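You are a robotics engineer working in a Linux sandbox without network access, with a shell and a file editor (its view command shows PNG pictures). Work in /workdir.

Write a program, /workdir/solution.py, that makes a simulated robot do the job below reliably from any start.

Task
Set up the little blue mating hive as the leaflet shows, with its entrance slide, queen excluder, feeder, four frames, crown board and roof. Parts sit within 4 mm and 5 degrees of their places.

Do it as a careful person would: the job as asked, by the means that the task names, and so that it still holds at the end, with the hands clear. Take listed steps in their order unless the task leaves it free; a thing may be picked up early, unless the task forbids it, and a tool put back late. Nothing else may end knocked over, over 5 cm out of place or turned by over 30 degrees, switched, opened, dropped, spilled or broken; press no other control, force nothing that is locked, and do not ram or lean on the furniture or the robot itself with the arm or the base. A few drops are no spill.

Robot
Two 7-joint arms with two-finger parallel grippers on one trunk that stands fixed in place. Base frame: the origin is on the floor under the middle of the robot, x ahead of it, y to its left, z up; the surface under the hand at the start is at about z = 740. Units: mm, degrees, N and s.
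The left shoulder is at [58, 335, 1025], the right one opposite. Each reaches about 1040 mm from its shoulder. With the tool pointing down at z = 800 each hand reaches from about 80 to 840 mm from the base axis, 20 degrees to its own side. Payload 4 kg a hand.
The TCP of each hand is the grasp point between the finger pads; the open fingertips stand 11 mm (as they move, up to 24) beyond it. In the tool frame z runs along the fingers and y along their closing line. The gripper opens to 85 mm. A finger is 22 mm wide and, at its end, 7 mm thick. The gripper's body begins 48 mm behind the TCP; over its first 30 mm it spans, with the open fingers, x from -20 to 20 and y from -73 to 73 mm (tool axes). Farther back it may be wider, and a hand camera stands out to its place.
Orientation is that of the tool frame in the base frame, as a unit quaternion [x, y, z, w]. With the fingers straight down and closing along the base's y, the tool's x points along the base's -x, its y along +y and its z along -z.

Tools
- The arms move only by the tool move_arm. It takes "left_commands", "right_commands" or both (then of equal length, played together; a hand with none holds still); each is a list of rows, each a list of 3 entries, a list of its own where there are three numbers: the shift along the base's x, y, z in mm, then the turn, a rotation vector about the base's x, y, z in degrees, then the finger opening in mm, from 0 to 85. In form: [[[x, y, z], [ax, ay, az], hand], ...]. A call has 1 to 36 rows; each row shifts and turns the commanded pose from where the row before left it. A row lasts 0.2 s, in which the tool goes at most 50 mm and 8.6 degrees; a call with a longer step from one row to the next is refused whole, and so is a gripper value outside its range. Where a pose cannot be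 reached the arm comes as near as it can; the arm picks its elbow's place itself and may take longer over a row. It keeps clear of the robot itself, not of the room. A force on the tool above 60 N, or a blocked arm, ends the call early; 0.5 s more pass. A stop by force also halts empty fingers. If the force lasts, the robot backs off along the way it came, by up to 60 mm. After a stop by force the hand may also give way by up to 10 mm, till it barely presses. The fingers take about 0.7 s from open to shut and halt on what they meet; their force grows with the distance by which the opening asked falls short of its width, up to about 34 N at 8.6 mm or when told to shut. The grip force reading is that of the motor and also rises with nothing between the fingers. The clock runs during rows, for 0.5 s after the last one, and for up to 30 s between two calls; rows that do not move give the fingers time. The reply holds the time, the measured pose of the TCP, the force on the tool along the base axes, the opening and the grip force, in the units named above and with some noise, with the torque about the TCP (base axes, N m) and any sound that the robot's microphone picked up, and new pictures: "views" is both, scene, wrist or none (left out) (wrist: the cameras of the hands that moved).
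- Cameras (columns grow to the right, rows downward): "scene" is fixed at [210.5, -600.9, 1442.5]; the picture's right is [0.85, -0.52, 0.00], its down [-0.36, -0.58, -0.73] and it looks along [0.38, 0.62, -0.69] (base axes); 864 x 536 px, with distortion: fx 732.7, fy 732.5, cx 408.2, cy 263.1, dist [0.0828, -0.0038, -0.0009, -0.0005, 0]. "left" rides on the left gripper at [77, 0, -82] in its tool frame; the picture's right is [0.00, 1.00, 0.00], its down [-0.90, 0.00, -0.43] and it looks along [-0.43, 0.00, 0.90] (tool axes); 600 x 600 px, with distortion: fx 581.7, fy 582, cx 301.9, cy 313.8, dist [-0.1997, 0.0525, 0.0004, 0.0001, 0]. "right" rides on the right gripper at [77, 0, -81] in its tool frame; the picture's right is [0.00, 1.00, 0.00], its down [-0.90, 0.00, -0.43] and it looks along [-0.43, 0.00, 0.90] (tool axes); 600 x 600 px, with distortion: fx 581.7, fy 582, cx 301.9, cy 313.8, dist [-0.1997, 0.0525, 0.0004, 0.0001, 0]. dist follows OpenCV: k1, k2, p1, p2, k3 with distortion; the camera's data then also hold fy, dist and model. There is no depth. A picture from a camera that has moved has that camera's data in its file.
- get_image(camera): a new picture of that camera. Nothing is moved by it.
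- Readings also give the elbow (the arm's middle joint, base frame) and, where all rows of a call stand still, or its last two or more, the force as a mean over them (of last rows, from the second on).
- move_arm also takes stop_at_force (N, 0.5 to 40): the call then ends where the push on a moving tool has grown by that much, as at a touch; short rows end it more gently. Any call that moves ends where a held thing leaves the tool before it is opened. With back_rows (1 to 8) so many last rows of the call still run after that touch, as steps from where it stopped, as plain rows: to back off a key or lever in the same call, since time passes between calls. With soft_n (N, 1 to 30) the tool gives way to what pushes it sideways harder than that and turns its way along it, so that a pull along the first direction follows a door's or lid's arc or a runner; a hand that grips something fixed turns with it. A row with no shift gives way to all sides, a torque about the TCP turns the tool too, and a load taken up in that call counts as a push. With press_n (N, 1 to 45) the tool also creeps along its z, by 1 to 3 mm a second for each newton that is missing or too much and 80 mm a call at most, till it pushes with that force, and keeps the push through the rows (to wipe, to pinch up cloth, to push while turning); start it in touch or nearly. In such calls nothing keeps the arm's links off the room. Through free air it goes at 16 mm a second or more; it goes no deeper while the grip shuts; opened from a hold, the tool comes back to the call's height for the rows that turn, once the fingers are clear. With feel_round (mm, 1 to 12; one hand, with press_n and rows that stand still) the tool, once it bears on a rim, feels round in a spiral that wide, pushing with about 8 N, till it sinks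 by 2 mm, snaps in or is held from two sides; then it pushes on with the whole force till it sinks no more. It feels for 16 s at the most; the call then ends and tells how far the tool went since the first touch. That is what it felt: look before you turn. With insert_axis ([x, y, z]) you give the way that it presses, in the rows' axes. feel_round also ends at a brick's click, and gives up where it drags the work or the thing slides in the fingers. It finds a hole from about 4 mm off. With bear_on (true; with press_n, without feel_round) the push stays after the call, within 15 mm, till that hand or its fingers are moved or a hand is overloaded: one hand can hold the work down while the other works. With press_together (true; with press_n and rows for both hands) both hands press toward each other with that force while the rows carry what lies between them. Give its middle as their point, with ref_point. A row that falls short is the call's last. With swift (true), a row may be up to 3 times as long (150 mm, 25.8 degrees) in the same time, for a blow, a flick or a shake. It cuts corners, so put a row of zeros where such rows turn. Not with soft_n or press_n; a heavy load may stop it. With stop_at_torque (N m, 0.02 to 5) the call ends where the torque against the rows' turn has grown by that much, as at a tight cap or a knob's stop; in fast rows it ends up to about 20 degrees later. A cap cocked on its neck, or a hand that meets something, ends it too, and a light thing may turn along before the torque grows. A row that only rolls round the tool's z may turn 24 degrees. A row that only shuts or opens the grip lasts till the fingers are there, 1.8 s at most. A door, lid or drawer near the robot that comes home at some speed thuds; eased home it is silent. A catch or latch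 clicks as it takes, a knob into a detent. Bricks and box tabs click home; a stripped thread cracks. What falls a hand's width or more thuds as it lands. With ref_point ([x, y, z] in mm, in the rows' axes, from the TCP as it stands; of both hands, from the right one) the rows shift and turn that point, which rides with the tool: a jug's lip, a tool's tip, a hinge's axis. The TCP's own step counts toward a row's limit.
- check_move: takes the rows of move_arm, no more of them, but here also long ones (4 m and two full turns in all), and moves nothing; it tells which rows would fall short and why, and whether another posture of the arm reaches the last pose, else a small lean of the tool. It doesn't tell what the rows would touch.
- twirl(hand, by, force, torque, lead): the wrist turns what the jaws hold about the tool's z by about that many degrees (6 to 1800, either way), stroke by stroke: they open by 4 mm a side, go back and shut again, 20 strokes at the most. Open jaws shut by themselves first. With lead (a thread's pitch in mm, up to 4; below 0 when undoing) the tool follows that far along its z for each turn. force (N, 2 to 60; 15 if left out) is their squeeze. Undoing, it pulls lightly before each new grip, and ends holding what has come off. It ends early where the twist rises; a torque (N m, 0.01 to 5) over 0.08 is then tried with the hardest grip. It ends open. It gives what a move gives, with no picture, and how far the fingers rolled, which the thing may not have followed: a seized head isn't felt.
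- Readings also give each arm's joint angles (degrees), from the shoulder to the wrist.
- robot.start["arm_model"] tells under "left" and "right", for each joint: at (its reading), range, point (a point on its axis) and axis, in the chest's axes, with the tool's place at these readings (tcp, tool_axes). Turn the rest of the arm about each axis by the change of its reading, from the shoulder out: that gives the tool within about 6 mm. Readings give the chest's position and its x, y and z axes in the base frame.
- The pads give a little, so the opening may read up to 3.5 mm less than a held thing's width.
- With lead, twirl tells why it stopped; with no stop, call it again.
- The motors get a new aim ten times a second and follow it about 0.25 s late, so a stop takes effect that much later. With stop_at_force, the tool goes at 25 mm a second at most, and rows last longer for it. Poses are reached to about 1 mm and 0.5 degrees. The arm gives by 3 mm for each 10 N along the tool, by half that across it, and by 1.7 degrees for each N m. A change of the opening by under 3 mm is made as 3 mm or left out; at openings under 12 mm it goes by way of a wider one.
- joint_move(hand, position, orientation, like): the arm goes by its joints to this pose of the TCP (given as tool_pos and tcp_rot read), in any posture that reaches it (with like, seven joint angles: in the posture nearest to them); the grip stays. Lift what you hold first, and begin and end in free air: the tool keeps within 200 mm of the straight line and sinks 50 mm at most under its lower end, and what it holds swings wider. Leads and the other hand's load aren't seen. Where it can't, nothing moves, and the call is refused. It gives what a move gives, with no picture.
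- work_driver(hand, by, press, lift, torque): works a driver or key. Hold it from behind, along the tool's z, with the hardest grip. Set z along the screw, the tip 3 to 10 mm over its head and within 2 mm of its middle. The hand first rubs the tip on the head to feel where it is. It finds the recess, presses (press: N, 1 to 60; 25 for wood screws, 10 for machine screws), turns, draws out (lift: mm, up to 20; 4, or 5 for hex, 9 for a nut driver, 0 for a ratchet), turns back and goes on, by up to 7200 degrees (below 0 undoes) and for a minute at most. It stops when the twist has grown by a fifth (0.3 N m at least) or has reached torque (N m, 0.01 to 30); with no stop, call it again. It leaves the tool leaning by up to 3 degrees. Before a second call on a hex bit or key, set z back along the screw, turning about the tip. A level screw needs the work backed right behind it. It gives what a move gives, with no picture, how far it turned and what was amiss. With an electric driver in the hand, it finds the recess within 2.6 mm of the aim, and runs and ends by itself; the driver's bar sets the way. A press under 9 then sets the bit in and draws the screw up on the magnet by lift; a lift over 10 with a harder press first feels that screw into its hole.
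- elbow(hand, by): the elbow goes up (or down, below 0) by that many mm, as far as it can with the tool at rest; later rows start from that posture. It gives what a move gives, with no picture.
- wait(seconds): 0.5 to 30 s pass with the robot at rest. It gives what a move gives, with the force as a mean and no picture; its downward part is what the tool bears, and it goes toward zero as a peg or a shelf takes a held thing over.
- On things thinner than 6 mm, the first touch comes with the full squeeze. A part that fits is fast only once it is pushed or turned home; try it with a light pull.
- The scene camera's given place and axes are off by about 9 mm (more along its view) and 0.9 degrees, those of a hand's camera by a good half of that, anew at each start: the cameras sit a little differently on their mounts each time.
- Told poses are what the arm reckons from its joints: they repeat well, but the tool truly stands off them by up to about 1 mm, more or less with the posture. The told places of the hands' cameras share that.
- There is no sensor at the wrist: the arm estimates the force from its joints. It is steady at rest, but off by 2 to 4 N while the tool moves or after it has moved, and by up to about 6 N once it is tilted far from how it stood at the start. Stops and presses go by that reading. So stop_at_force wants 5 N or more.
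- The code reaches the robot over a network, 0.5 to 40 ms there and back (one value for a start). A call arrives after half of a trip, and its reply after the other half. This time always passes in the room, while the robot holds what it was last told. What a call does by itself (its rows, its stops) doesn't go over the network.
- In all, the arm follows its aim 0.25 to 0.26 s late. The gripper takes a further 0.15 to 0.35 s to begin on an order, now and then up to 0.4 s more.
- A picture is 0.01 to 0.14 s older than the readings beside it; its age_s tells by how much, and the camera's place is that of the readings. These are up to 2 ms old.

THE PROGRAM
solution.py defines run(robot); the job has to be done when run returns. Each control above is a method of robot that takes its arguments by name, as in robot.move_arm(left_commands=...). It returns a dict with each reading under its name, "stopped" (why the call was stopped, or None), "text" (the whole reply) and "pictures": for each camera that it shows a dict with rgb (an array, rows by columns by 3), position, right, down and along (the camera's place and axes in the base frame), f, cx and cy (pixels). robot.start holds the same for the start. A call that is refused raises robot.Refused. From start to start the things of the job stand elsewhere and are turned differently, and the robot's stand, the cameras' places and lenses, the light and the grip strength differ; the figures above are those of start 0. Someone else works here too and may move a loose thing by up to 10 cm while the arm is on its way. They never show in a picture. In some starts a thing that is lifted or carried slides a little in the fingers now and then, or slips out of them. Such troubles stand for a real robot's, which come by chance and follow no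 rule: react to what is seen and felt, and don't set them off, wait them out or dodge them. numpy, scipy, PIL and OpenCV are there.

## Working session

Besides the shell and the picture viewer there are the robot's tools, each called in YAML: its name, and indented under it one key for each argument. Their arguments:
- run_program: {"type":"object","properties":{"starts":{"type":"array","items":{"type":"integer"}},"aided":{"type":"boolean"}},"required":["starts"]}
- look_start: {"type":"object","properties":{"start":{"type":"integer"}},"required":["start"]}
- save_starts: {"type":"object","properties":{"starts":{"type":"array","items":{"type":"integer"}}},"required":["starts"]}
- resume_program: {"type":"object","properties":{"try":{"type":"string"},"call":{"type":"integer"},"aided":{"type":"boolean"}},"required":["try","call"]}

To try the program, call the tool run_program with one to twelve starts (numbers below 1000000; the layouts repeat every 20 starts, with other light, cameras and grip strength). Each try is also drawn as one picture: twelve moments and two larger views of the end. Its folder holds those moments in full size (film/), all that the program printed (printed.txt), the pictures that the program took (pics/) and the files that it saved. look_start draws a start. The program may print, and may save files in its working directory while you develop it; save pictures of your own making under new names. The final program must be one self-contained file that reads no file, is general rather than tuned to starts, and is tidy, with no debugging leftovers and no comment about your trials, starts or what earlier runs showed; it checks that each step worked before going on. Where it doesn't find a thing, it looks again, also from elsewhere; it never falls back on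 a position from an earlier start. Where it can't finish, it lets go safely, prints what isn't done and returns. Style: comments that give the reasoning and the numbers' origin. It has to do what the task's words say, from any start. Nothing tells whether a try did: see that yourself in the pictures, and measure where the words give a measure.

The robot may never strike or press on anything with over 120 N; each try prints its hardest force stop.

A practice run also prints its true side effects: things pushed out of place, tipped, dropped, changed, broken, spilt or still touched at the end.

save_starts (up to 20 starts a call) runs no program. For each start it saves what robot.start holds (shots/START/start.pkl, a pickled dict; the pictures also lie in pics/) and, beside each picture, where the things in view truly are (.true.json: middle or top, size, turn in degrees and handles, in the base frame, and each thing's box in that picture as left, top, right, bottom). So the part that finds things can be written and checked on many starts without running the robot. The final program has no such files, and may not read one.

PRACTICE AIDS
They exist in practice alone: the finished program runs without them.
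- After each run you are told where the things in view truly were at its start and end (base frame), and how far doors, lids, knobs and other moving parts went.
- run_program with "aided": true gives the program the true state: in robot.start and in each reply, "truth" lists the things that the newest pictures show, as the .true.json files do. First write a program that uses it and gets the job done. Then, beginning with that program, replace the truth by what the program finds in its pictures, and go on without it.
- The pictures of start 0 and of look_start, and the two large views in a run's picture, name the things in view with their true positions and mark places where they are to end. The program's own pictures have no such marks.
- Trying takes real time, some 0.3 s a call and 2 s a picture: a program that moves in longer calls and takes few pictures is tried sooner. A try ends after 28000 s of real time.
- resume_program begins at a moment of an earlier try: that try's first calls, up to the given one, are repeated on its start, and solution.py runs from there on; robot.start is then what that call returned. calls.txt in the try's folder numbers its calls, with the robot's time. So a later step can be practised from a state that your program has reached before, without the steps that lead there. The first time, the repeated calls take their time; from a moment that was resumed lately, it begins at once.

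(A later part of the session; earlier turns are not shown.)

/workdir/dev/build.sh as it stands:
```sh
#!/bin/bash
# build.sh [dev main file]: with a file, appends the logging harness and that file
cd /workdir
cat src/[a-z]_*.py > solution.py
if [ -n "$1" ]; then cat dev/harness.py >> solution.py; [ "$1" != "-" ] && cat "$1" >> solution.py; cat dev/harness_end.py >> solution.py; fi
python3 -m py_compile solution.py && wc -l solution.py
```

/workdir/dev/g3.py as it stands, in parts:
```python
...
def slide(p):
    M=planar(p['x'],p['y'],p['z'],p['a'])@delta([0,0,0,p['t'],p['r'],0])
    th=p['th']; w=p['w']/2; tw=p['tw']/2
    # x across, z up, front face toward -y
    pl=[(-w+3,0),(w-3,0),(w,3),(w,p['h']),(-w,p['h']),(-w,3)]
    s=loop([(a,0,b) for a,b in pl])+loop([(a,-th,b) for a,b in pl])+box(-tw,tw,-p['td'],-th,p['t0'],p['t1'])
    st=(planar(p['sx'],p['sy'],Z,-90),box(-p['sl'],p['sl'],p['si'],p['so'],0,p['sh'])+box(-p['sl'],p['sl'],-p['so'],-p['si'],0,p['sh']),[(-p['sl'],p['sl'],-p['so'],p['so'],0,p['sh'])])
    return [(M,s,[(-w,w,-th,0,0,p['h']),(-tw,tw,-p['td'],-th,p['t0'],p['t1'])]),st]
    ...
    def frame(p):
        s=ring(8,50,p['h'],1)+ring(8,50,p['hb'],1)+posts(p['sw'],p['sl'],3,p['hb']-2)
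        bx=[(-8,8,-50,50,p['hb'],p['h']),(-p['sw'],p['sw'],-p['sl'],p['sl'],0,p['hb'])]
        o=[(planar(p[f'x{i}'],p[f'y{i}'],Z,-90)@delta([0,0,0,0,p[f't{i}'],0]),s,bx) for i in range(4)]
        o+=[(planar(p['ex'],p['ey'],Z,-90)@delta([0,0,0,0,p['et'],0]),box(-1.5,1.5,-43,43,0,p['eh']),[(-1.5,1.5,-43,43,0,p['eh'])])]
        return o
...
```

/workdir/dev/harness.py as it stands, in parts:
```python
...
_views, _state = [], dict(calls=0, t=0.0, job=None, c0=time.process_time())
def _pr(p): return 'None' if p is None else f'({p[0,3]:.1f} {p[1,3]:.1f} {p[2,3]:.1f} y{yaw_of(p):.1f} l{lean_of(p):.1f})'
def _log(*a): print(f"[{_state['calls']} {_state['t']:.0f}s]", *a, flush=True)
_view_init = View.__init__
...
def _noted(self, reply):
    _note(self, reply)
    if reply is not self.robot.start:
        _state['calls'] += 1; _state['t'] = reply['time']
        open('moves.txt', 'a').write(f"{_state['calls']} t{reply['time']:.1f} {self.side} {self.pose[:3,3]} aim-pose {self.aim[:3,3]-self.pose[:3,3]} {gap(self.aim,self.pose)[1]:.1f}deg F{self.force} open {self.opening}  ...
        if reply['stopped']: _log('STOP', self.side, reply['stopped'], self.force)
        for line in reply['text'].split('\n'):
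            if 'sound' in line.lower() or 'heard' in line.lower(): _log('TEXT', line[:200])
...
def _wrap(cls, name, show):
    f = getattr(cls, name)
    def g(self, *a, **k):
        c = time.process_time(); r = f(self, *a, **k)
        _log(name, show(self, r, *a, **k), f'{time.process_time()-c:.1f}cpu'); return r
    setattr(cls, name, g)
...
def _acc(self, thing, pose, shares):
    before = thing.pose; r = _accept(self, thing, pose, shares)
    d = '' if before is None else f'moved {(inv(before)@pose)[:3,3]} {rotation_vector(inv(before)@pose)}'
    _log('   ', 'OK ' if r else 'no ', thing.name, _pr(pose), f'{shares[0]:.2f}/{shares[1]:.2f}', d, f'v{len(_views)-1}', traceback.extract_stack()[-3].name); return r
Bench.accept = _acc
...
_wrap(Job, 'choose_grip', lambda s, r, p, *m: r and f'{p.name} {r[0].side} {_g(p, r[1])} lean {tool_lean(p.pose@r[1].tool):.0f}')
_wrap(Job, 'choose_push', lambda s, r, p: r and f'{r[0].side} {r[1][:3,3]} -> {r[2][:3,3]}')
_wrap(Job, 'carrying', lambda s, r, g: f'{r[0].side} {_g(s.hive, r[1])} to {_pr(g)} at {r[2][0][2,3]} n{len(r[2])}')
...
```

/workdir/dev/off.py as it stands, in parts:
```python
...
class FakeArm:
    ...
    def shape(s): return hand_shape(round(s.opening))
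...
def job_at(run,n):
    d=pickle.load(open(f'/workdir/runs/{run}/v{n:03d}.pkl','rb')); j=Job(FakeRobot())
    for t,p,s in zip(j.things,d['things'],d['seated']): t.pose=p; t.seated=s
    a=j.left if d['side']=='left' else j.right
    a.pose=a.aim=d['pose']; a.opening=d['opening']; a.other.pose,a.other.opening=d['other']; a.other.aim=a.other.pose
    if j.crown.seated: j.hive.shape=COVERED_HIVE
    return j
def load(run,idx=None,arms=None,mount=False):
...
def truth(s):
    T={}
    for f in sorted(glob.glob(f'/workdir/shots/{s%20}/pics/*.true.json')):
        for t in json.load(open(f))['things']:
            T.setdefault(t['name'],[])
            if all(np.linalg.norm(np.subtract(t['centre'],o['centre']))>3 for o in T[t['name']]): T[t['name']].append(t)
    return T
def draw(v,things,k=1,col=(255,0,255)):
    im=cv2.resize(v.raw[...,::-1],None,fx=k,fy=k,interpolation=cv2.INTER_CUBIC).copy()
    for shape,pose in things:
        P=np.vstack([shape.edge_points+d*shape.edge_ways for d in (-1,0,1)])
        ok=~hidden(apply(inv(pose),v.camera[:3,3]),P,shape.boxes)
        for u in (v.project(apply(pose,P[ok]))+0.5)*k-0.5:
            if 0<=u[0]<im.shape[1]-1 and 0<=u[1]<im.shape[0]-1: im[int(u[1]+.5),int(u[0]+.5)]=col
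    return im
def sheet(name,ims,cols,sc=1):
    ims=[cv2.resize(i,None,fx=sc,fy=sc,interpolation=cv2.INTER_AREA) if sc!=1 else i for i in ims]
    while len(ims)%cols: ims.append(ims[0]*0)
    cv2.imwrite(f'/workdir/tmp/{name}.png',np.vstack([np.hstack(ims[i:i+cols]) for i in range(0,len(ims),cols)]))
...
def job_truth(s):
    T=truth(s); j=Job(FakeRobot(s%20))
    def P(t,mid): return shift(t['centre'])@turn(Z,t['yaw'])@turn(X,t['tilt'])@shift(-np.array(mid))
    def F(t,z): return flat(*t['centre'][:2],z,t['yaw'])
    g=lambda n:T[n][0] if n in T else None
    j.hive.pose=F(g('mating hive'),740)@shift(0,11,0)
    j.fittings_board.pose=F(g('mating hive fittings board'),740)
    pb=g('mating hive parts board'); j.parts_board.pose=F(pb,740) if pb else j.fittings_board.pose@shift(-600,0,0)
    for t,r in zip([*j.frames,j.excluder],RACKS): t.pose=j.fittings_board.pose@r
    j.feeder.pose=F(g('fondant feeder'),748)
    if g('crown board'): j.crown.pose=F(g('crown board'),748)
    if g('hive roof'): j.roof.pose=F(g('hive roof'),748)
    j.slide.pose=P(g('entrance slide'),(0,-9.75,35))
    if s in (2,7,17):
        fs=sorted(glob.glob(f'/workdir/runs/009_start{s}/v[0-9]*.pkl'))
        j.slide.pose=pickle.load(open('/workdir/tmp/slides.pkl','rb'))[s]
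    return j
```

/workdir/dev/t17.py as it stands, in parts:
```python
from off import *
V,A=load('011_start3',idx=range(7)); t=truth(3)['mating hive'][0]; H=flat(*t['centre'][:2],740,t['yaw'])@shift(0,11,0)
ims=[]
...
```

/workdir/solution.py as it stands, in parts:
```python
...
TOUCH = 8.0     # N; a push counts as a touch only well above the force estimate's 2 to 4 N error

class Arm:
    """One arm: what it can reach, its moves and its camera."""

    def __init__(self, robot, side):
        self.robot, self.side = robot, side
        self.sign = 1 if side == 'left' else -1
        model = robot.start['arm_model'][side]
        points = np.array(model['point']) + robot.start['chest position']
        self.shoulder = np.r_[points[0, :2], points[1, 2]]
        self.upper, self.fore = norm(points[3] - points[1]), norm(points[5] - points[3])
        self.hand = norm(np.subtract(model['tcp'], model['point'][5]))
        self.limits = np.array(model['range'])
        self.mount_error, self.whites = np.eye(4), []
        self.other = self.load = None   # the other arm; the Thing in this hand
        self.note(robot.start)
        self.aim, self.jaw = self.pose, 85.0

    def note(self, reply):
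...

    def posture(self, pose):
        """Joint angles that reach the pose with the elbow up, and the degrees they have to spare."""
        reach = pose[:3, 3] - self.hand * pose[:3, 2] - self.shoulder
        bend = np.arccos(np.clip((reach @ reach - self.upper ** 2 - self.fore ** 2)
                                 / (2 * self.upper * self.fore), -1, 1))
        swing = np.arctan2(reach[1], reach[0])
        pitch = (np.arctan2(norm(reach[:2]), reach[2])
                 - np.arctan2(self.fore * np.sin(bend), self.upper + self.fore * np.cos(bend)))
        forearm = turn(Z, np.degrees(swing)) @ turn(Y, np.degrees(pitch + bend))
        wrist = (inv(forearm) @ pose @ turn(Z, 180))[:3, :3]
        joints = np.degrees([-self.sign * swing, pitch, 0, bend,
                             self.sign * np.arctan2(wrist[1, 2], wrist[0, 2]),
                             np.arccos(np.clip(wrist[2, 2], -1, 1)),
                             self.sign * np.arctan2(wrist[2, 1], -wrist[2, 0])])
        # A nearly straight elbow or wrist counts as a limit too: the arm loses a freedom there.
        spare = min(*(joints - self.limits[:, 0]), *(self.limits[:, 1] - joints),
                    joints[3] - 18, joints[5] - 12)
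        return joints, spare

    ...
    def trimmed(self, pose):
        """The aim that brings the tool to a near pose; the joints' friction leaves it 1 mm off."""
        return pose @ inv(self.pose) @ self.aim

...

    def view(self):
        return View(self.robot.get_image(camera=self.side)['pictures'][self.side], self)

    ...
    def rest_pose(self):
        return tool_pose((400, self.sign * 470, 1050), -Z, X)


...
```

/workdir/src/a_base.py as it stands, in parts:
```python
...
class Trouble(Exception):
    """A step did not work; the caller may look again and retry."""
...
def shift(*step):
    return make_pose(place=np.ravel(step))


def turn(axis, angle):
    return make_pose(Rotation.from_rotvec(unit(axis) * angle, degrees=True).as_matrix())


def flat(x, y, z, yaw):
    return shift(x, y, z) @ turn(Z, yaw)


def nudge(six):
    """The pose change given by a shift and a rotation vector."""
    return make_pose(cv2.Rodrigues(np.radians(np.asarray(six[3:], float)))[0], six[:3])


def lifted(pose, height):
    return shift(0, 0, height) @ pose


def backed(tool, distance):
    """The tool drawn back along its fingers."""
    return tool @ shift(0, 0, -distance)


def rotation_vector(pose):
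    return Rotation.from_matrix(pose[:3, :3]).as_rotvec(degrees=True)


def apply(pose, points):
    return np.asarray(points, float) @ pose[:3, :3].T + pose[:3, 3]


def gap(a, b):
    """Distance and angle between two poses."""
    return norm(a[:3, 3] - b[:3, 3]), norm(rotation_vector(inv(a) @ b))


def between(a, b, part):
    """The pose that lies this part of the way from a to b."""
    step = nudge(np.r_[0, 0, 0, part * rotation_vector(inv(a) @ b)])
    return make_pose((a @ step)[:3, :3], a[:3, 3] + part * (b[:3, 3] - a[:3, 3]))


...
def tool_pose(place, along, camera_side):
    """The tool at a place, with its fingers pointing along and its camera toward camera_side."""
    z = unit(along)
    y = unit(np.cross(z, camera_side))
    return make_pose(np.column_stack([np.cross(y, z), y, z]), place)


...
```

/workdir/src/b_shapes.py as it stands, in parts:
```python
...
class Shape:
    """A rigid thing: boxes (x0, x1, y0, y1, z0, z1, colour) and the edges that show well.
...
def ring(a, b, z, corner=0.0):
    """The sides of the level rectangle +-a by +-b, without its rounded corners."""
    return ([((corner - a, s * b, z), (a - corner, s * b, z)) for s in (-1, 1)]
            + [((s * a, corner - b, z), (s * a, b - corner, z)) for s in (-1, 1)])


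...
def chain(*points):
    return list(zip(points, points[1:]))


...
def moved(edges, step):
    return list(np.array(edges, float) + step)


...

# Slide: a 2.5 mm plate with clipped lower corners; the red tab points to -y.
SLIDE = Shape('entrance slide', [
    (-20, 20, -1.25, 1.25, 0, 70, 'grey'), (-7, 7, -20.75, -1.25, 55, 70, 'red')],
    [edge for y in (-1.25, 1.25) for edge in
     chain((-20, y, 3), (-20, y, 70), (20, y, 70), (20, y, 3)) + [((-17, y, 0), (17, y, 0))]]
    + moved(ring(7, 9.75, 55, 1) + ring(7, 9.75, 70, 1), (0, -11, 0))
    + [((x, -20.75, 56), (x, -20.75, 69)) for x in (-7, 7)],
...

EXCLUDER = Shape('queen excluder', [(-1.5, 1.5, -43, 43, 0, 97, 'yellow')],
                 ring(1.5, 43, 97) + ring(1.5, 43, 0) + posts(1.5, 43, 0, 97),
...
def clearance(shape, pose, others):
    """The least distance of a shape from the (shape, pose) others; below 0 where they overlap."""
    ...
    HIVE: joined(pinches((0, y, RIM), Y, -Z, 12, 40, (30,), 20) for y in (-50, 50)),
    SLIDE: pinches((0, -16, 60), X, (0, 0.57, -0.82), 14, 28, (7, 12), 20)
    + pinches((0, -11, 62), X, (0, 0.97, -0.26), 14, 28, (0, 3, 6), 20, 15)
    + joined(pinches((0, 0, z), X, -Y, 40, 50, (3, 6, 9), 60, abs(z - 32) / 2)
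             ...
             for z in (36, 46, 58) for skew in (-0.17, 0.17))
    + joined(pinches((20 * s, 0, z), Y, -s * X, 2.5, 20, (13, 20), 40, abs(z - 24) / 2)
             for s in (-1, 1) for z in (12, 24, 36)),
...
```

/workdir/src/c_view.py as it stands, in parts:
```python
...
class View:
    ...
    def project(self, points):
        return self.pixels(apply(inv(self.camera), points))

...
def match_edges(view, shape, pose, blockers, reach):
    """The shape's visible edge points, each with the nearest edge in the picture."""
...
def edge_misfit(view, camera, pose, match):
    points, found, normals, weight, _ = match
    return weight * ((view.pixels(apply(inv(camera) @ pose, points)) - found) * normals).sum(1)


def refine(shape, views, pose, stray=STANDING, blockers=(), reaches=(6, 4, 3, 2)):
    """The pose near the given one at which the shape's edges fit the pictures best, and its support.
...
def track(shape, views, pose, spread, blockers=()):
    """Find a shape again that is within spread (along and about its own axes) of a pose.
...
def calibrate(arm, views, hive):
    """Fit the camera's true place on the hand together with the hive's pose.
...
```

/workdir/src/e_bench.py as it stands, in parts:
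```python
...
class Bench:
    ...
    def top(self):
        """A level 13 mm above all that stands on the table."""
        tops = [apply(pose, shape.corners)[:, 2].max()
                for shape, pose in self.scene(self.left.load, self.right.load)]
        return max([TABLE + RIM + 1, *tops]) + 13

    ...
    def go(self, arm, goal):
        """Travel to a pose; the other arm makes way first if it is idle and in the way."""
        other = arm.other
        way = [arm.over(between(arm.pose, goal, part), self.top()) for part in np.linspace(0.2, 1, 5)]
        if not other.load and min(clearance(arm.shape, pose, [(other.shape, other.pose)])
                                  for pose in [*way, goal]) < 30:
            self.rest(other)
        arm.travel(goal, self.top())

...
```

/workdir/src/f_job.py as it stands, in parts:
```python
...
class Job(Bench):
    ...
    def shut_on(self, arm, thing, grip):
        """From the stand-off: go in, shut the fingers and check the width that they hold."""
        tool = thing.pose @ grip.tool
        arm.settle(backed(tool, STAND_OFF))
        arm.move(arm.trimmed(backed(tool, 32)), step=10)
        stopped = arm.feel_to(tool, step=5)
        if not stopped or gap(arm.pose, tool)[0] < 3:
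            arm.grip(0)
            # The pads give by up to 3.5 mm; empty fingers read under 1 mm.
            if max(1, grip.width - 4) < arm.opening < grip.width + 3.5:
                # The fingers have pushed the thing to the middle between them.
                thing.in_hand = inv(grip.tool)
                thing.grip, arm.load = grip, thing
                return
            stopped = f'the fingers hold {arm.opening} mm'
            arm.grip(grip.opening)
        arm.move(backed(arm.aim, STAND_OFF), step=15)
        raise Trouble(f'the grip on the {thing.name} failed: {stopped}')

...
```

View /workdir/tmp/a.png

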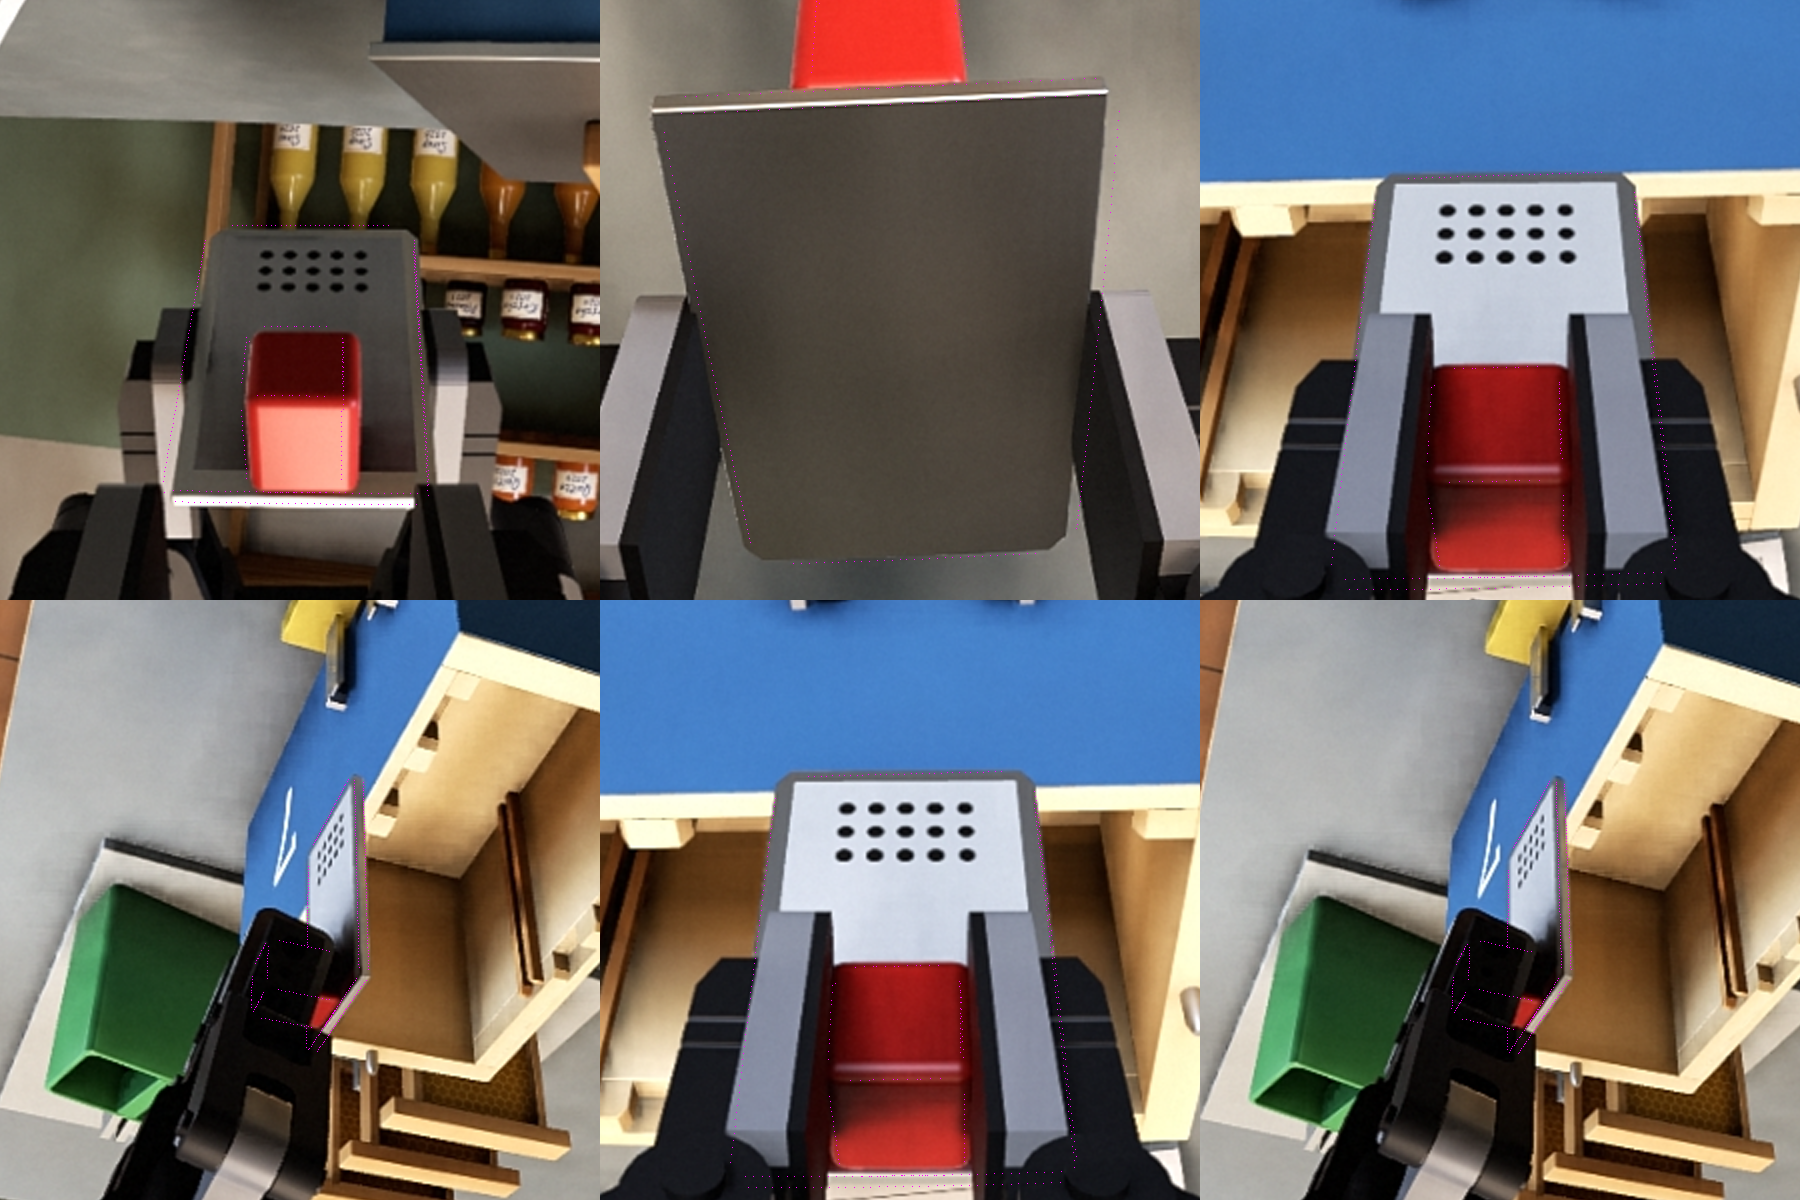

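```bash
cd /workdir/dev; cat > t18.py <<'E'
from off import *
from scipy.optimize import least_squares
run='011_start3'
V,A=load(run,idx=[*range(7),11,12,13,*range(44,51)]); t=truth(3)['mating hive'][0]; H=flat(*t['centre'][:2],740,t['yaw'])@shift(0,11,0)
for side,vs in (('right',V[1:4]),('left',V[4:7])): calibrate(A[side],vs,calibrate(A[side],vs[::2],H))
def mk(d):
    w,z0,z1,L,th,pw,ph=d
    return Shape('s',[(-pw,pw,-th,th,0,ph,'grey'),(-w,w,-L,-th,z0,z1,'red')],
    [edge for y in (-th, th) for edge in chain((-pw, y, 3), (-pw, y, ph), (pw, y, ph), (pw, y, 3)) + [((-17, y, 0), (17, y, 0))]]
    + [e for z in (z0,z1) for e in [((s*w,-th-1,z),(s*w,-L+2,z)) for s in (-1,1)]+[((2-w,-L,z),(w-2,-L,z))]]
    + [((x, -L, z0+2), (x, -L, z1-2)) for x in (-w, w)],(0,-11,62),'red',spacing=30)
d=np.array([7.8,53,68,20.5,1.25,20,70]); S=mk(d)
P={}
for n in (11,12,13,44,45,46,47,48,49,50):
    j=job_at(run,n+(n<14)*(14-n)); p,q=track(S,[V[n]],j.slide.pose,(6,6,6,4,4,4)); P[n]=p; print(n,np.round(q,2))
from scipy.optimize import minimize
for it in range(3):
    S=mk(d); P={n:refine(S,[V[n]],p,(2,2,2,2,2,2),(),(5,3,2))[0] for n,p in P.items()}
    M={n:match_edges(V[n],S,p,(),5-it) for n,p in P.items()}
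    idx={n:[np.argmin(norm(S.edge_points-a,axis=1)) for a in M[n][0]] for n in P}
    J=[]
    for k in range(7):
        e=d.copy(); e[k]+=1e-4; J.append((mk(e).edge_points-S.edge_points)/1e-4)
    J=np.array(J)
    def f(x):
        E=S.edge_points+np.tensordot(x[:7],J,1)
        return np.concatenate([edge_misfit(V[n],V[n].camera,P[n]@shift(S.middle)@nudge(x[7+6*i:13+6*i])@shift(-S.middle),(E[idx[n]],*M[n][1:])) for i,n in enumerate(P)]+[x[7:]*0.3,x[5:7]*30])
    r=least_squares(f,np.zeros(7+6*len(P)),loss='cauchy',f_scale=0.8); d=d+r.x[:7]; print(d.round(2).tolist())
S=mk(d); ims=[]
for n in (45,46,47,48,12,13):
    v=V[n]; p,q=refine(S,[v],P[n],(2,2,2,2,2,2)); print(n,q)
    c=v.project(apply(p,SLIDE.middle)).astype(int).clip(150,450)*2; ims.append(draw(v,[(S,p)],2,(0,255,0))[c[1]-300:c[1]+300,c[0]-300:c[0]+300])
sheet('a',ims,3,0.8)
E
python3 t18.py
```

```text
11 [0.9 0.7]
12 [0.8 0.5]
13 [0.9 0.7]
44 [0.9 0.7]
45 [0.8 0.5]
46 [0.9 0.7]
47 [0.8 0.8]
48 [0.8 0.5]
49 [0.8 0.8]
50 [0.8 0.5]
[7.9, 54.87, 69.09, 20.75, 1.13, 19.97, 70.0]
[7.8, 55.36, 69.31, 20.66, 1.11, 19.97, 70.01]
[7.78, 55.42, 69.33, 20.61, 1.11, 19.97, 70.01]
45 (np.float64(0.8992805755395683), np.float64(0.5))
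46 (np.float64(0.8085106382978723), np.float64(0.6666666666666666))
47 (np.float64(0.796875), np.float64(0.75))
48 (np.float64(0.7088607594936709), 0.5)
12 (np.float64(0.7786259541984732), 0.5)
13 (np.float64(0.8503937007874016), np.float64(0.75))
```

View /workdir/tmp/a.png

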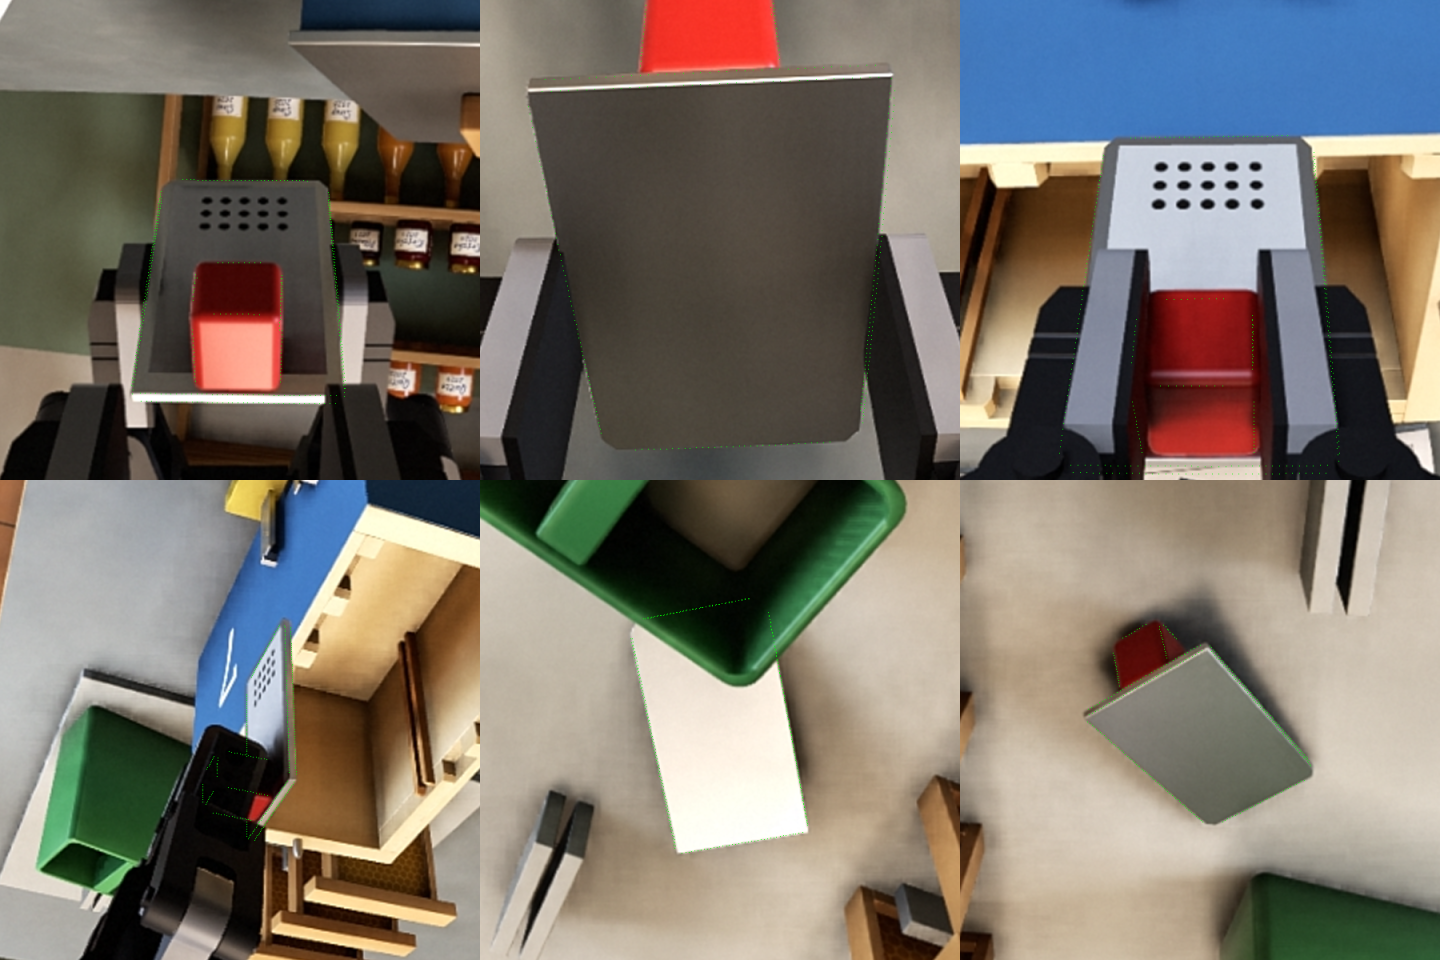

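```bash
cd /workdir && python3 - <<'E'
s=open('src/b_shapes.py').read()
a=s.index("# Slide: a 2.5"); b=s.index("EXCLUDER = Shape")
s=s[:a]+'''# Slide: a thin plate with clipped lower corners; the red tab points to -y.
SLIDE = Shape('entrance slide', [
    (-20, 20, -1.1, 1.1, 0, 70, 'grey'), (-7.8, 7.8, -20.7, -1.1, 55.4, 69.3, 'red')],
    [edge for y in (-1.1, 1.1) for edge in
     chain((-20, y, 3), (-20, y, 70), (20, y, 70), (20, y, 3)) + [((-17, y, 0), (17, y, 0))]]
    + moved(ring(7.8, 9.8, 55.4, 2) + ring(7.8, 9.8, 69.3, 2), (0, -10.9, 0))
    + [((x, -20.7, 57), (x, -20.7, 68)) for x in (-7.8, 7.8)],
    (0, -11, 62.5), 'red', halo=25, spacing=6)

'''+s[b:]
s=s.replace("(0, 0.57, -0.82), 14, 28,","(0, 0.57, -0.82), 16, 32,").replace("(0, 0.97, -0.26), 14, 28,","(0, 0.97, -0.26), 16, 32,").replace("-s * X, 2.5, 20,","-s * X, 2.2, 20,")
open('src/b_shapes.py','w').write(s)
s=open('dev/harness.py').read()
s=s.replace('''def _log(*a): print(f"[{_state['calls']} {_state['t']:.0f}s]", *a, flush=True)''','''_print = print
def _log(*a): _print(f"[{_state['calls']} {_state['t']:.0f}s]", *a, file=open('log.txt', 'a'), flush=True)
def print(*a): _log('PRINT', *a); _print(*[str(x)[:110] for x in a])''')
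s=s.replace("r and f'{r[0].side} {r[1][:3,3]} -> {r[2][:3,3]}')","r and f'{r[0].side} {r[1][:3,3]} -> {r[2][:3,3]}')")
s=s.replace("_log('STOP', self.side, reply['stopped'], self.force)","_log('STOP', self.side, reply['stopped'][:150], self.force, [f.name for f in traceback.extract_stack()[-5:-2]])")
s=s.replace("    _log('   ', 'OK '","    if r or traceback.extract_stack()[-2].name != '<genexpr>' or shares[0] > 0.6: _log('   ', 'OK '")
open('dev/harness.py','w').write(s)
E
dev/build.sh -
```

```text
1673 solution.py
```

run_program:
  starts: [3]

```text
start 3: the program ran to its end; ended at 299 s after 118 calls; force stops 0; side effects: hive slide is still touched; picture: runs/012_start3/film.png
truly, at the start (base frame, mm): mating hive middle [526.0, 26.0, 801.0], turned 162.0 degrees; entrance slide middle [446.0, -264.0, 752.0], turned 32.0 degrees; queen excluder middle [546.0, -380.0, 796.0], turned -94.0 degrees; fondant feeder middle [396.0, -172.0, 796.0], turned 73.0 degrees; foundation frame middle [561.0, -169.0, 792.0], turned -94.0 degrees; foundation frame middle [557.0, -219.0, 792.0], turned -94.0 degrees; foundation frame middle [554.0, -269.0, 792.0], turned -94.0 degrees; foundation frame middle [551.0, -319.0, 792.0], turned -94.0 degrees; crown board middle [412.0, 330.0, 759.0], turned -83.0 degrees; hive roof middle [568.0, 348.0, 781.0], turned -83.0 degrees; mating hive parts board middle [496.0, 340.0, 744.0], turned -83.0 degrees; mating hive fittings board middle [489.0, -269.0, 758.0], turned -94.0 degrees; mating hive leaflet middle [835.0, -33.0, 873.0], turned -81.0 degrees
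truly, at the end (base frame, mm): mating hive middle [461.0, 15.0, 801.0], turned -90.0 degrees; entrance slide middle [423.0, 470.0, 1009.0], turned 90.0 degrees; queen excluder middle [546.0, -380.0, 796.0], turned -94.0 degrees; foundation frame middle [561.0, -169.0, 792.0], turned -94.0 degrees; foundation frame middle [557.0, -219.0, 792.0], turned -94.0 degrees; foundation frame middle [554.0, -269.0, 792.0], turned -94.0 degrees; foundation frame middle [551.0, -319.0, 792.0], turned -94.0 degrees; crown board middle [412.0, 330.0, 759.0], turned -83.0 degrees; hive roof middle [568.0, 348.0, 781.0], turned -83.0 degrees; mating hive parts board middle [496.0, 340.0, 744.0], turned -83.0 degrees; mating hive fittings board middle [489.0, -269.0, 758.0], turned -94.0 degrees
Trying again: the left arm found no way: it found no way there; nothing moved
Trying again: the left arm found no way: it found no way there; nothing moved
Trying again: the left arm found no way: it found no way there; nothing moved
Trying again: the left arm found no way: it found no way there; nothing moved
Trying again: the left arm found no way: it found no way there; nothing moved
Trying again: the left arm found no way: it found no way there; nothing moved
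Trying again: the left arm found no way: it found no way there; nothing moved
Trying again: the left arm found no way: it found no way there; nothing moved
Stopped: the entrance slide could not be put in its place. Not in place: entrance slide, queen excluder, feeder, frame, frame, frame, frame, crown board, roof
```

```bash
cd /workdir; tail -n +17 runs/012_start3/log.txt | cut -c1-200 | head -30; tail -22 runs/012_start3/moves.txt | cut -c1-190; tail -12 runs/012_start3/calls.txt | cut -c1-260
```

```text
[37 136s]     OK  parts board (495.9 339.8 738.0 y-82.6 l0.1) 0.89/0.97  v15 spot
[37 136s] carrying right grip[15] w12 at [  0.   50.  105.7] z[0.0, 0.0, -1.0] to (470.0 15.6 740.0 y-90.0 l0.0) at 760.0 n23 0.3cpu
[39 162s]     OK  hive (522.1 16.1 739.6 y161.6 l0.2) 0.87/0.96 moved [ 1.7  0.  -0.4] [ 0.1  0.1 -0.6] v16 last_look
[47 174s] shut_on hive opening 12.0 F[-0.6  0.5 -2.7] 0.0cpu
[60 206s]     OK  hive (472.3 14.8 740.0 y-89.6 l0.1) 0.95/0.86 moved [2.3 2.1 0. ] [0.1 0.  0.7] v19 confirm
[60 206s] meeting (623.5 36.9 831.6 y-166.6 l7.9) grip[20] w16 at [  0.  -30.5  75.6] z[0.0, 0.82, -0.57] 1.1cpu
[60 206s] choose_grip entrance slide right grip[336] w40 at [ 0.  12.3 48.5] z[0.0, -0.94, -0.34] lean 0 3.0cpu
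[63 219s]     OK  entrance slide (426.7 -231.7 750.0 y32.2 l70.1) 0.91/0.93 moved [1.1 0.8 0.1] [ 0.1 -0.2  0.1] v20 last_look
[69 228s] shut_on entrance slide opening 39.9 F[-0.9 -0.8 -2.5] 0.0cpu
[70 229s] meeting (623.5 36.9 831.6 y-166.6 l7.9) grip[20] w16 at [  0.  -30.5  75.6] z[0.0, 0.82, -0.57] 1.0cpu
[78 247s]     OK  entrance slide (620.7 36.7 828.5 y-166.6 l7.0) 0.89/0.94 moved [ 0.7 -0.3  0.4] [-0.2 -0.7 -0.1] v22 hand_over
[86 258s] shut_on entrance slide opening 16.0 F[ 1.  -0.2  0.1] 0.0cpu
[86 258s] let_go entrance slide over seat 76.5 F [ 1.2 -2.4 -2. ]
[94 277s] PRINT Trying again: the left arm found no way: it found no way there; nothing moved
[97 282s] PRINT Trying again: the left arm found no way: it found no way there; nothing moved
[99 284s] PRINT Trying again: the left arm found no way: it found no way there; nothing moved
[101 286s] PRINT Trying again: the left arm found no way: it found no way there; nothing moved
[103 287s] PRINT Trying again: the left arm found no way: it found no way there; nothing moved
[105 289s] PRINT Trying again: the left arm found no way: it found no way there; nothing moved
[107 290s] PRINT Trying again: the left arm found no way: it found no way there; nothing moved
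[109 292s] PRINT Trying again: the left arm found no way: it found no way there; nothing moved
[109 292s] PRINT Stopped: the entrance slide could not be put in its place. Not in place: entrance slide, queen excluder, feeder, frame, frame, frame, frame, crown board, roof
89 t261.8 right [628.  -29.  898.5] aim-pose [ 1.6 -0.6  3.9] 0.4deg F[-0.3 -0.9 -3.2] open 49.6 jaw 50 ['hand_over', '_letgo', 'let_go']  
90 t263.1 right [628.  -28.9 898.5] aim-pose [ 1.6 -0.7  3.9] 0.2deg F[-0.3 -0.8 -3.2] open 85.3 jaw 85.0 ['take_viewpoint', 'go', 'travel']  
91 t264.0 right [627.9 -29.3 943.4] aim-pose [ 1.7 -0.3  3.4] 0.4deg F[-0.3 -1.5 -4.5] open 85.3 jaw 85.0 ['take_viewpoint', 'go', 'travel']  
92 t275.1 right [ 365.5  -96.6 1033.2] aim-pose [264.1  67.  -86.4] 152.0deg F[-0.3 -0.8 -4.3] open 85.3 jaw 85.0 ['take_viewpoint', 'go', 'travel']  
93 t276.0 left [603.4  66.1 942.6] aim-pose [ 0.7  0.1 -0. ] 0.2deg F[-1.1 -0.7 -1.3] open 16.0 jaw 0 ['set_in', 'go', 'travel']  
94 t276.9 left [ 603.5   66.8 1002.6] aim-pose [ 0.6 -0.6 -0. ] 0.3deg F[ 0.4 -0.3 -1.3] open 16.0 jaw 0 ['set_in', 'go', 'travel']  
95 t281.1 right [ 399.3 -471.6 1050.4] aim-pose [ 0.7  1.6 -0.4] 0.5deg F[-2.1 -0.5 -2. ] open 85.3 jaw 85.0 ['go', 'rest', 'travel']  
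96 t281.8 left [ 603.5   66.7 1002.1] aim-pose [ 0.6 -0.5  0.5] 0.2deg F[ 0.7 -0.1 -0.7] open 16.0 jaw 0 ['set_aside', 'go', 'travel']  
97 t282.5 left [ 603.5   66.7 1002.1] aim-pose [ 0.6 -0.5  0.5] 0.2deg F[ 0.7  0.  -0.6] open 16.0 jaw 0 ['set_aside', 'go', 'travel']  
98 t283.4 left [ 603.5   66.7 1002.2] aim-pose [ 0.6 -0.5  0.4] 0.2deg F[ 0.7 -0.1 -0.6] open 16.0 jaw 0 ['set_aside', 'go', 'travel']  
99 t284.1 left [ 603.5   66.7 1002.1] aim-pose [ 0.6 -0.5  0.5] 0.2deg F[ 0.7  0.  -0.6] open 16.0 jaw 0 ['set_aside', 'go', 'travel']  
100 t284.9 left [ 603.5   66.7 1002.1] aim-pose [ 0.6 -0.5  0.5] 0.2deg F[ 0.6 -0.1 -0.7] open 16.0 jaw 0 ['set_aside', 'go', 'travel']  
101 t285.6 left [ 603.5   66.7 1002.1] aim-pose [ 0.6 -0.5  0.5] 0.2deg F[ 0.7  0.  -0.6] open 16.0 jaw 0 ['set_aside', 'go', 'travel']  
102 t286.4 left [ 603.5   66.7 1002.1] aim-pose [ 0.6 -0.5  0.5] 0.2deg F[ 0.7 -0.1 -0.7] open 16.0 jaw 0 ['set_aside', 'go', 'travel']  
103 t287.1 left [ 603.5   66.7 1002.1] aim-pose [ 0.6 -0.5  0.5] 0.2deg F[ 0.7  0.  -0.6] open 16.0 jaw 0 ['set_aside', 'go', 'travel']  
104 t288.0 left [ 603.5   66.7 1002.1] aim-pose [ 0.6 -0.5  0.5] 0.2deg F[ 0.7  0.  -0.6] open 16.0 jaw 0 ['set_aside', 'go', 'travel']  
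105 t288.7 left [ 603.5   66.7 1002.1] aim-pose [ 0.6 -0.5  0.5] 0.2deg F[ 0.7  0.1 -0.7] open 16.0 jaw 0 ['set_aside', 'go', 'travel']  
106 t289.5 left [ 603.5   66.7 1002.2] aim-pose [ 0.6 -0.5  0.4] 0.2deg F[ 0.7  0.1 -0.6] open 16.0 jaw 0 ['set_aside', 'go', 'travel']  
107 t290.2 left [ 603.5   66.7 1002.1] aim-pose [ 0.6 -0.5  0.5] 0.2deg F[ 0.7  0.  -0.6] open 16.0 jaw 0 ['set_aside', 'go', 'travel']  
108 t291.0 left [ 603.5   66.7 1002.1] aim-pose [ 0.6 -0.5  0.5] 0.2deg F[ 0.7  0.  -0.6] open 16.0 jaw 0 ['set_aside', 'go', 'travel']  
109 t291.7 left [ 603.5   66.7 1002.1] aim-pose [ 0.6 -0.5  0.5] 0.2deg F[ 0.7  0.1 -0.7] open 16.0 jaw 0 ['set_aside', 'go', 'travel']  
110 t299.2 left [ 400.2  471.3 1049.5] aim-pose [-0.2 -1.3  0.5] 0.3deg F[ 0.5  0.1 -1. ] open 16.0 jaw 0 ['run', 'rest', 'travel']  
99 284.1 s move_arm
100 284.9 s move_arm
101 285.6 s move_arm
102 286.4 s move_arm
103 287.1 s move_arm
104 288.0 s move_arm
105 288.7 s move_arm
106 289.5 s move_arm
107 290.2 s move_arm
108 291.0 s move_arm
109 291.7 s move_arm
110 299.2 s move_arm
```

```bash
cd /workdir && python3 - <<'E'
import re
s=open('src/d_arm.py').read()
a=s.index("    def posture(self"); b=s.index("    def view(self)")
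s=s[:a]+'''    def wrist_of(self, pose):
        return pose[:3, 3] - self.hand_length * pose[:3, 2]

    def forearm(self, wrist):
        """The first four joint angles that put the wrist at a point with the elbow up, and the
        way that the forearm then stands."""
        reach = wrist - self.shoulder
        bend = np.arccos(np.clip((reach @ reach - self.upper ** 2 - self.fore ** 2)
                                 / (2 * self.upper * self.fore), -1, 1))
        pitch = (np.arctan2(norm(reach[:2]), reach[2])
                 - np.arctan2(self.fore * np.sin(bend), self.upper + self.fore * np.cos(bend)))
        swing, pitch, bend = np.degrees([np.arctan2(reach[1], reach[0]), pitch, bend])
        return [-self.sign * swing, pitch, 0, bend], turn(Z, swing) @ turn(Y, pitch + bend)

    def posture(self, pose):
        """Joint angles that reach the pose with the elbow up, and the degrees they have to spare."""
        joints, forearm = self.forearm(self.wrist_of(pose))
        wrist = inv(forearm) @ pose @ turn(Z, 180)
        joints = np.r_[joints, np.degrees([self.sign * np.arctan2(wrist[1, 2], wrist[0, 2]),
                                           np.arccos(np.clip(wrist[2, 2], -1, 1)),
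                                           self.sign * np.arctan2(wrist[2, 1], -wrist[2, 0])])]
        # A nearly straight elbow or wrist counts as a limit too: the arm loses a freedom there.
        spare = min(*(joints - self.limits[:, 0]), *(self.limits[:, 1] - joints),
                    joints[3] - 18, joints[5] - 12)
        return joints, spare

    def spare(self, *poses):
        return min(self.posture(pose)[1] for pose in poses)

    def route(self, start, goal):
        """Poses from start to goal: the wrist goes straight and its three joints turn evenly,
        so that none of them comes nearer to its limit than at the two ends."""
        ends = np.array([np.r_[self.wrist_of(pose), self.posture(pose)[0][4:]] for pose in (start, goal)])
        change = ends[1] - ends[0]
        count = int(2 + max(norm(change[:3]) / 35, norm(change[3:]) / 6))
        return [shift(wrist) @ self.forearm(np.array(wrist))[1] @ turn(Z, self.sign * swing) @ turn(Y, bend)
                @ turn(Z, self.sign * roll + 180) @ shift(0, 0, self.hand_length)
                for *wrist, swing, bend, roll in np.linspace(*ends, count)[1:]]

    def move(self, *poses, step=40.0, swing=8.0, **options):
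        """Go in straight lines through the poses. Returns why it stopped early, or None."""
        rows = []
        for last, pose in zip((self.pose, *poses), poses):
            way, roll = pose[:3, 3] - last[:3, 3], rotation_vector(pose @ inv(last))
            count = int(max(1, np.ceil(norm(way) / step), np.ceil(norm(roll) / swing)))
            rows += [[(way / count).tolist(), (roll / count).tolist(), float(self.jaw)]] * count
        for i in range(0, len(rows), 36):
            reply = self.robot.move_arm(**{self.side + '_commands': rows[i:i + 36]}, **options)
            self.note(reply)
            if reply['stopped']:
                return reply['stopped']
        distance, angle = gap(self.pose, poses[-1])
        return FELL_SHORT if distance > 5 or angle > 3 else None

    def settle(self, pose):
        """Go exactly to a pose near by; the joints' friction leaves a single move 1 mm off."""
        for _ in range(3):
            distance, angle = gap(self.pose, pose)
            if distance > 0.5 or angle > 0.25:
                stopped = self.move(pose, step=10, swing=3)
                if stopped:
                    raise Trouble(f'the {self.side} arm was stopped: {stopped}')

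    def feel_to(self, goal, step=4.0):
        """Go slowly along a straight line until a touch. Returns why it stopped early, or None.

        The line is cut into stretches, and each makes up for the error of the one before.
        """
        start, length = self.pose, gap(self.pose, goal)[0]
        for part in [d / length for d in (4, length - 18) if 3 < d < length - 3] + [1]:
            stopped = self.move(between(start, goal, part), step=step, swing=2, stop_at_force=TOUCH)
            if stopped:
                return stopped
        return None

    def grip(self, opening):
        self.jaw = opening
        self.move(self.pose)

    def outline(self):
        """The corners of the hand and of its load, in the tool frame."""
        corners = self.shape.corners
        if self.load:
            corners = np.r_[corners, apply(self.load.in_hand, self.load.shape.corners)]
        return corners

    def over(self, pose, level):
        """The pose, raised so that hand and load are above a level."""
        return lifted(pose, max(0, level - apply(pose, self.outline())[:, 2].min()))

    def way_to(self, goal, level):
        """Poses that lead up, and across above a level to over the goal."""
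        start = self.over(self.pose, level)
        return [start] + [self.over(pose, level) for pose in self.route(start, self.over(goal, level))]

    def swing_to(self, pose):
        """Go by the joints into the elbow-up posture, in free air. False if there is no way."""
        like = np.clip(self.posture(pose)[0], self.limits[:, 0], self.limits[:, 1])
        try:
            self.note(self.robot.joint_move(
                hand=self.side, position=pose[:3, 3].tolist(), like=like.tolist(),
                orientation=Rotation.from_matrix(pose[:3, :3]).as_quat().tolist()))
        except self.robot.Refused:
            return False
        return True

    def travel(self, goal, level):
        """Go up, across above a level, and down to a pose."""
        step = 28 if self.load else 45
        usual = np.abs(self.posture(self.pose)[0] - self.joints).max() < 50
        stopped = self.move(*self.way_to(goal, level), step=step) if usual else FELL_SHORT
        if stopped == FELL_SHORT:
            # A joint move may sink by 50 mm on its way.
            self.move(self.over(self.pose, level + 60), step=step)
            if not self.swing_to(self.over(goal, level + 60)):
                self.swing_to(self.over(self.rest_pose(), level + 60))
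            stopped = self.move(*self.way_to(goal, level), step=step)
        if not stopped and gap(self.pose, goal)[0] > 3:
            stopped = self.move(goal, step=20)
        if stopped:
            raise Trouble(f'the {self.side} arm was stopped: {stopped}')

'''+s[b:]
s=s.replace("self.hand = norm","self.hand_length = norm").replace("        self.aim, self.jaw = self.pose, 85.0\n","        self.jaw = 85.0     # the opening asked for\n")
s=s.replace("\n\n\nclass Arm","\nFELL_SHORT = 'it fell short'\n\n\nclass Arm")
open('src/d_arm.py','w').write(s)
s=open('src/f_job.py').read()
s=s.replace("arm.trimmed(backed(tool, 32))","backed(tool, 32)").replace("arm.aim","arm.pose")
open('src/f_job.py','w').write(s)
s=open('src/e_bench.py').read()
s=s.replace('''        way = [arm.over(between(arm.pose, goal, part), self.top()) for part in np.linspace(0.2, 1, 5)]
        if not other.load and min(clearance(arm.shape, pose, [(other.shape, other.pose)])
                                  for pose in [*way, goal]) < 30:
''','''        way = [goal, *arm.way_to(goal, self.top())[:0:-2]]
        if not other.load and min(clearance(arm.shape, pose, [(other.shape, other.pose)]) for pose in way) < 30:
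''')
open('src/e_bench.py','w').write(s)
s=open('dev/harness.py').read()
s=s.replace(" aim-pose {self.aim[:3,3]-self.pose[:3,3]} {gap(self.aim,self.pose)[1]:.1f}deg"," J{np.round(self.joints).astype(int).tolist()} dJ{np.abs(self.posture(self.pose)[0]-self.joints).max():.0f}")
s+='''_mv = Arm.move
def _move(self, *poses, **k):
    r = _mv(self, *poses, **k)
    open('moves.txt', 'a').write(f"      err {self.pose[:3,3]-poses[-1][:3,3]} {gap(self.pose, poses[-1])[1]:.1f}deg\\n") if gap(self.pose, poses[-1])[0] > 0.7 else 0
    if r == FELL_SHORT: _log('SHORT', self.side, self.pose[:3,3]-poses[-1][:3,3], self.joints, self.posture(poses[-1]), [f.name for f in traceback.extract_stack()[-5:-1]])
    return r
Arm.move = _move
_wrap(Arm, 'swing_to', lambda s, r, p: f'{s.side} {r}')
'''
open('dev/harness.py','w').write(s)
s=open('dev/off.py').read()
open('dev/off.py','w').write(s)
E
grep -n "aim\|trimmed" src/*.py; cd dev; cat > t19.py <<'E'
from off import *
j=job_truth(3)
for a in j.arms:
    s=a.rest_pose(); g=tool_pose((500,0,900),(0.5,0.4,-0.7),(0,1,0)); r=a.route(s,g)
    print(len(r),gap(r[-1],g),gap(a.route(g,s)[-1],s),max(gap(p,q)[0] for p,q in zip(r,r[1:])),max(gap(p,q)[1] for p,q in zip(r,r[1:])),a.spare(*r),a.spare(s,g))
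print(a.limits)
E
python3 t19.py; cd ..; dev/build.sh -
```

```text
28 (np.float64(1.1718571004216928e-13), np.float64(6.372876248213942e-14)) (np.float64(5.684341886080802e-14), np.float64(1.4495654083615805e-14)) 32.6071755160815 10.319201986700723 -2.3876753074369788 -2.3876753074370356
40 (np.float64(2.5421149729252077e-13), np.float64(3.3069344147118245e-14)) (np.float64(8.038873388460929e-14), np.float64(1.3998240256343903e-14)) 29.449984386054876 7.321131680008624 1.0864986187431676 1.0864986187432226
[[-175.  175.]
 [-126.  126.]
 [-175.  175.]
 [   2.  145.]
 [-175.  175.]
 [-117.  117.]
 [-175.  175.]]
1673 solution.py
```

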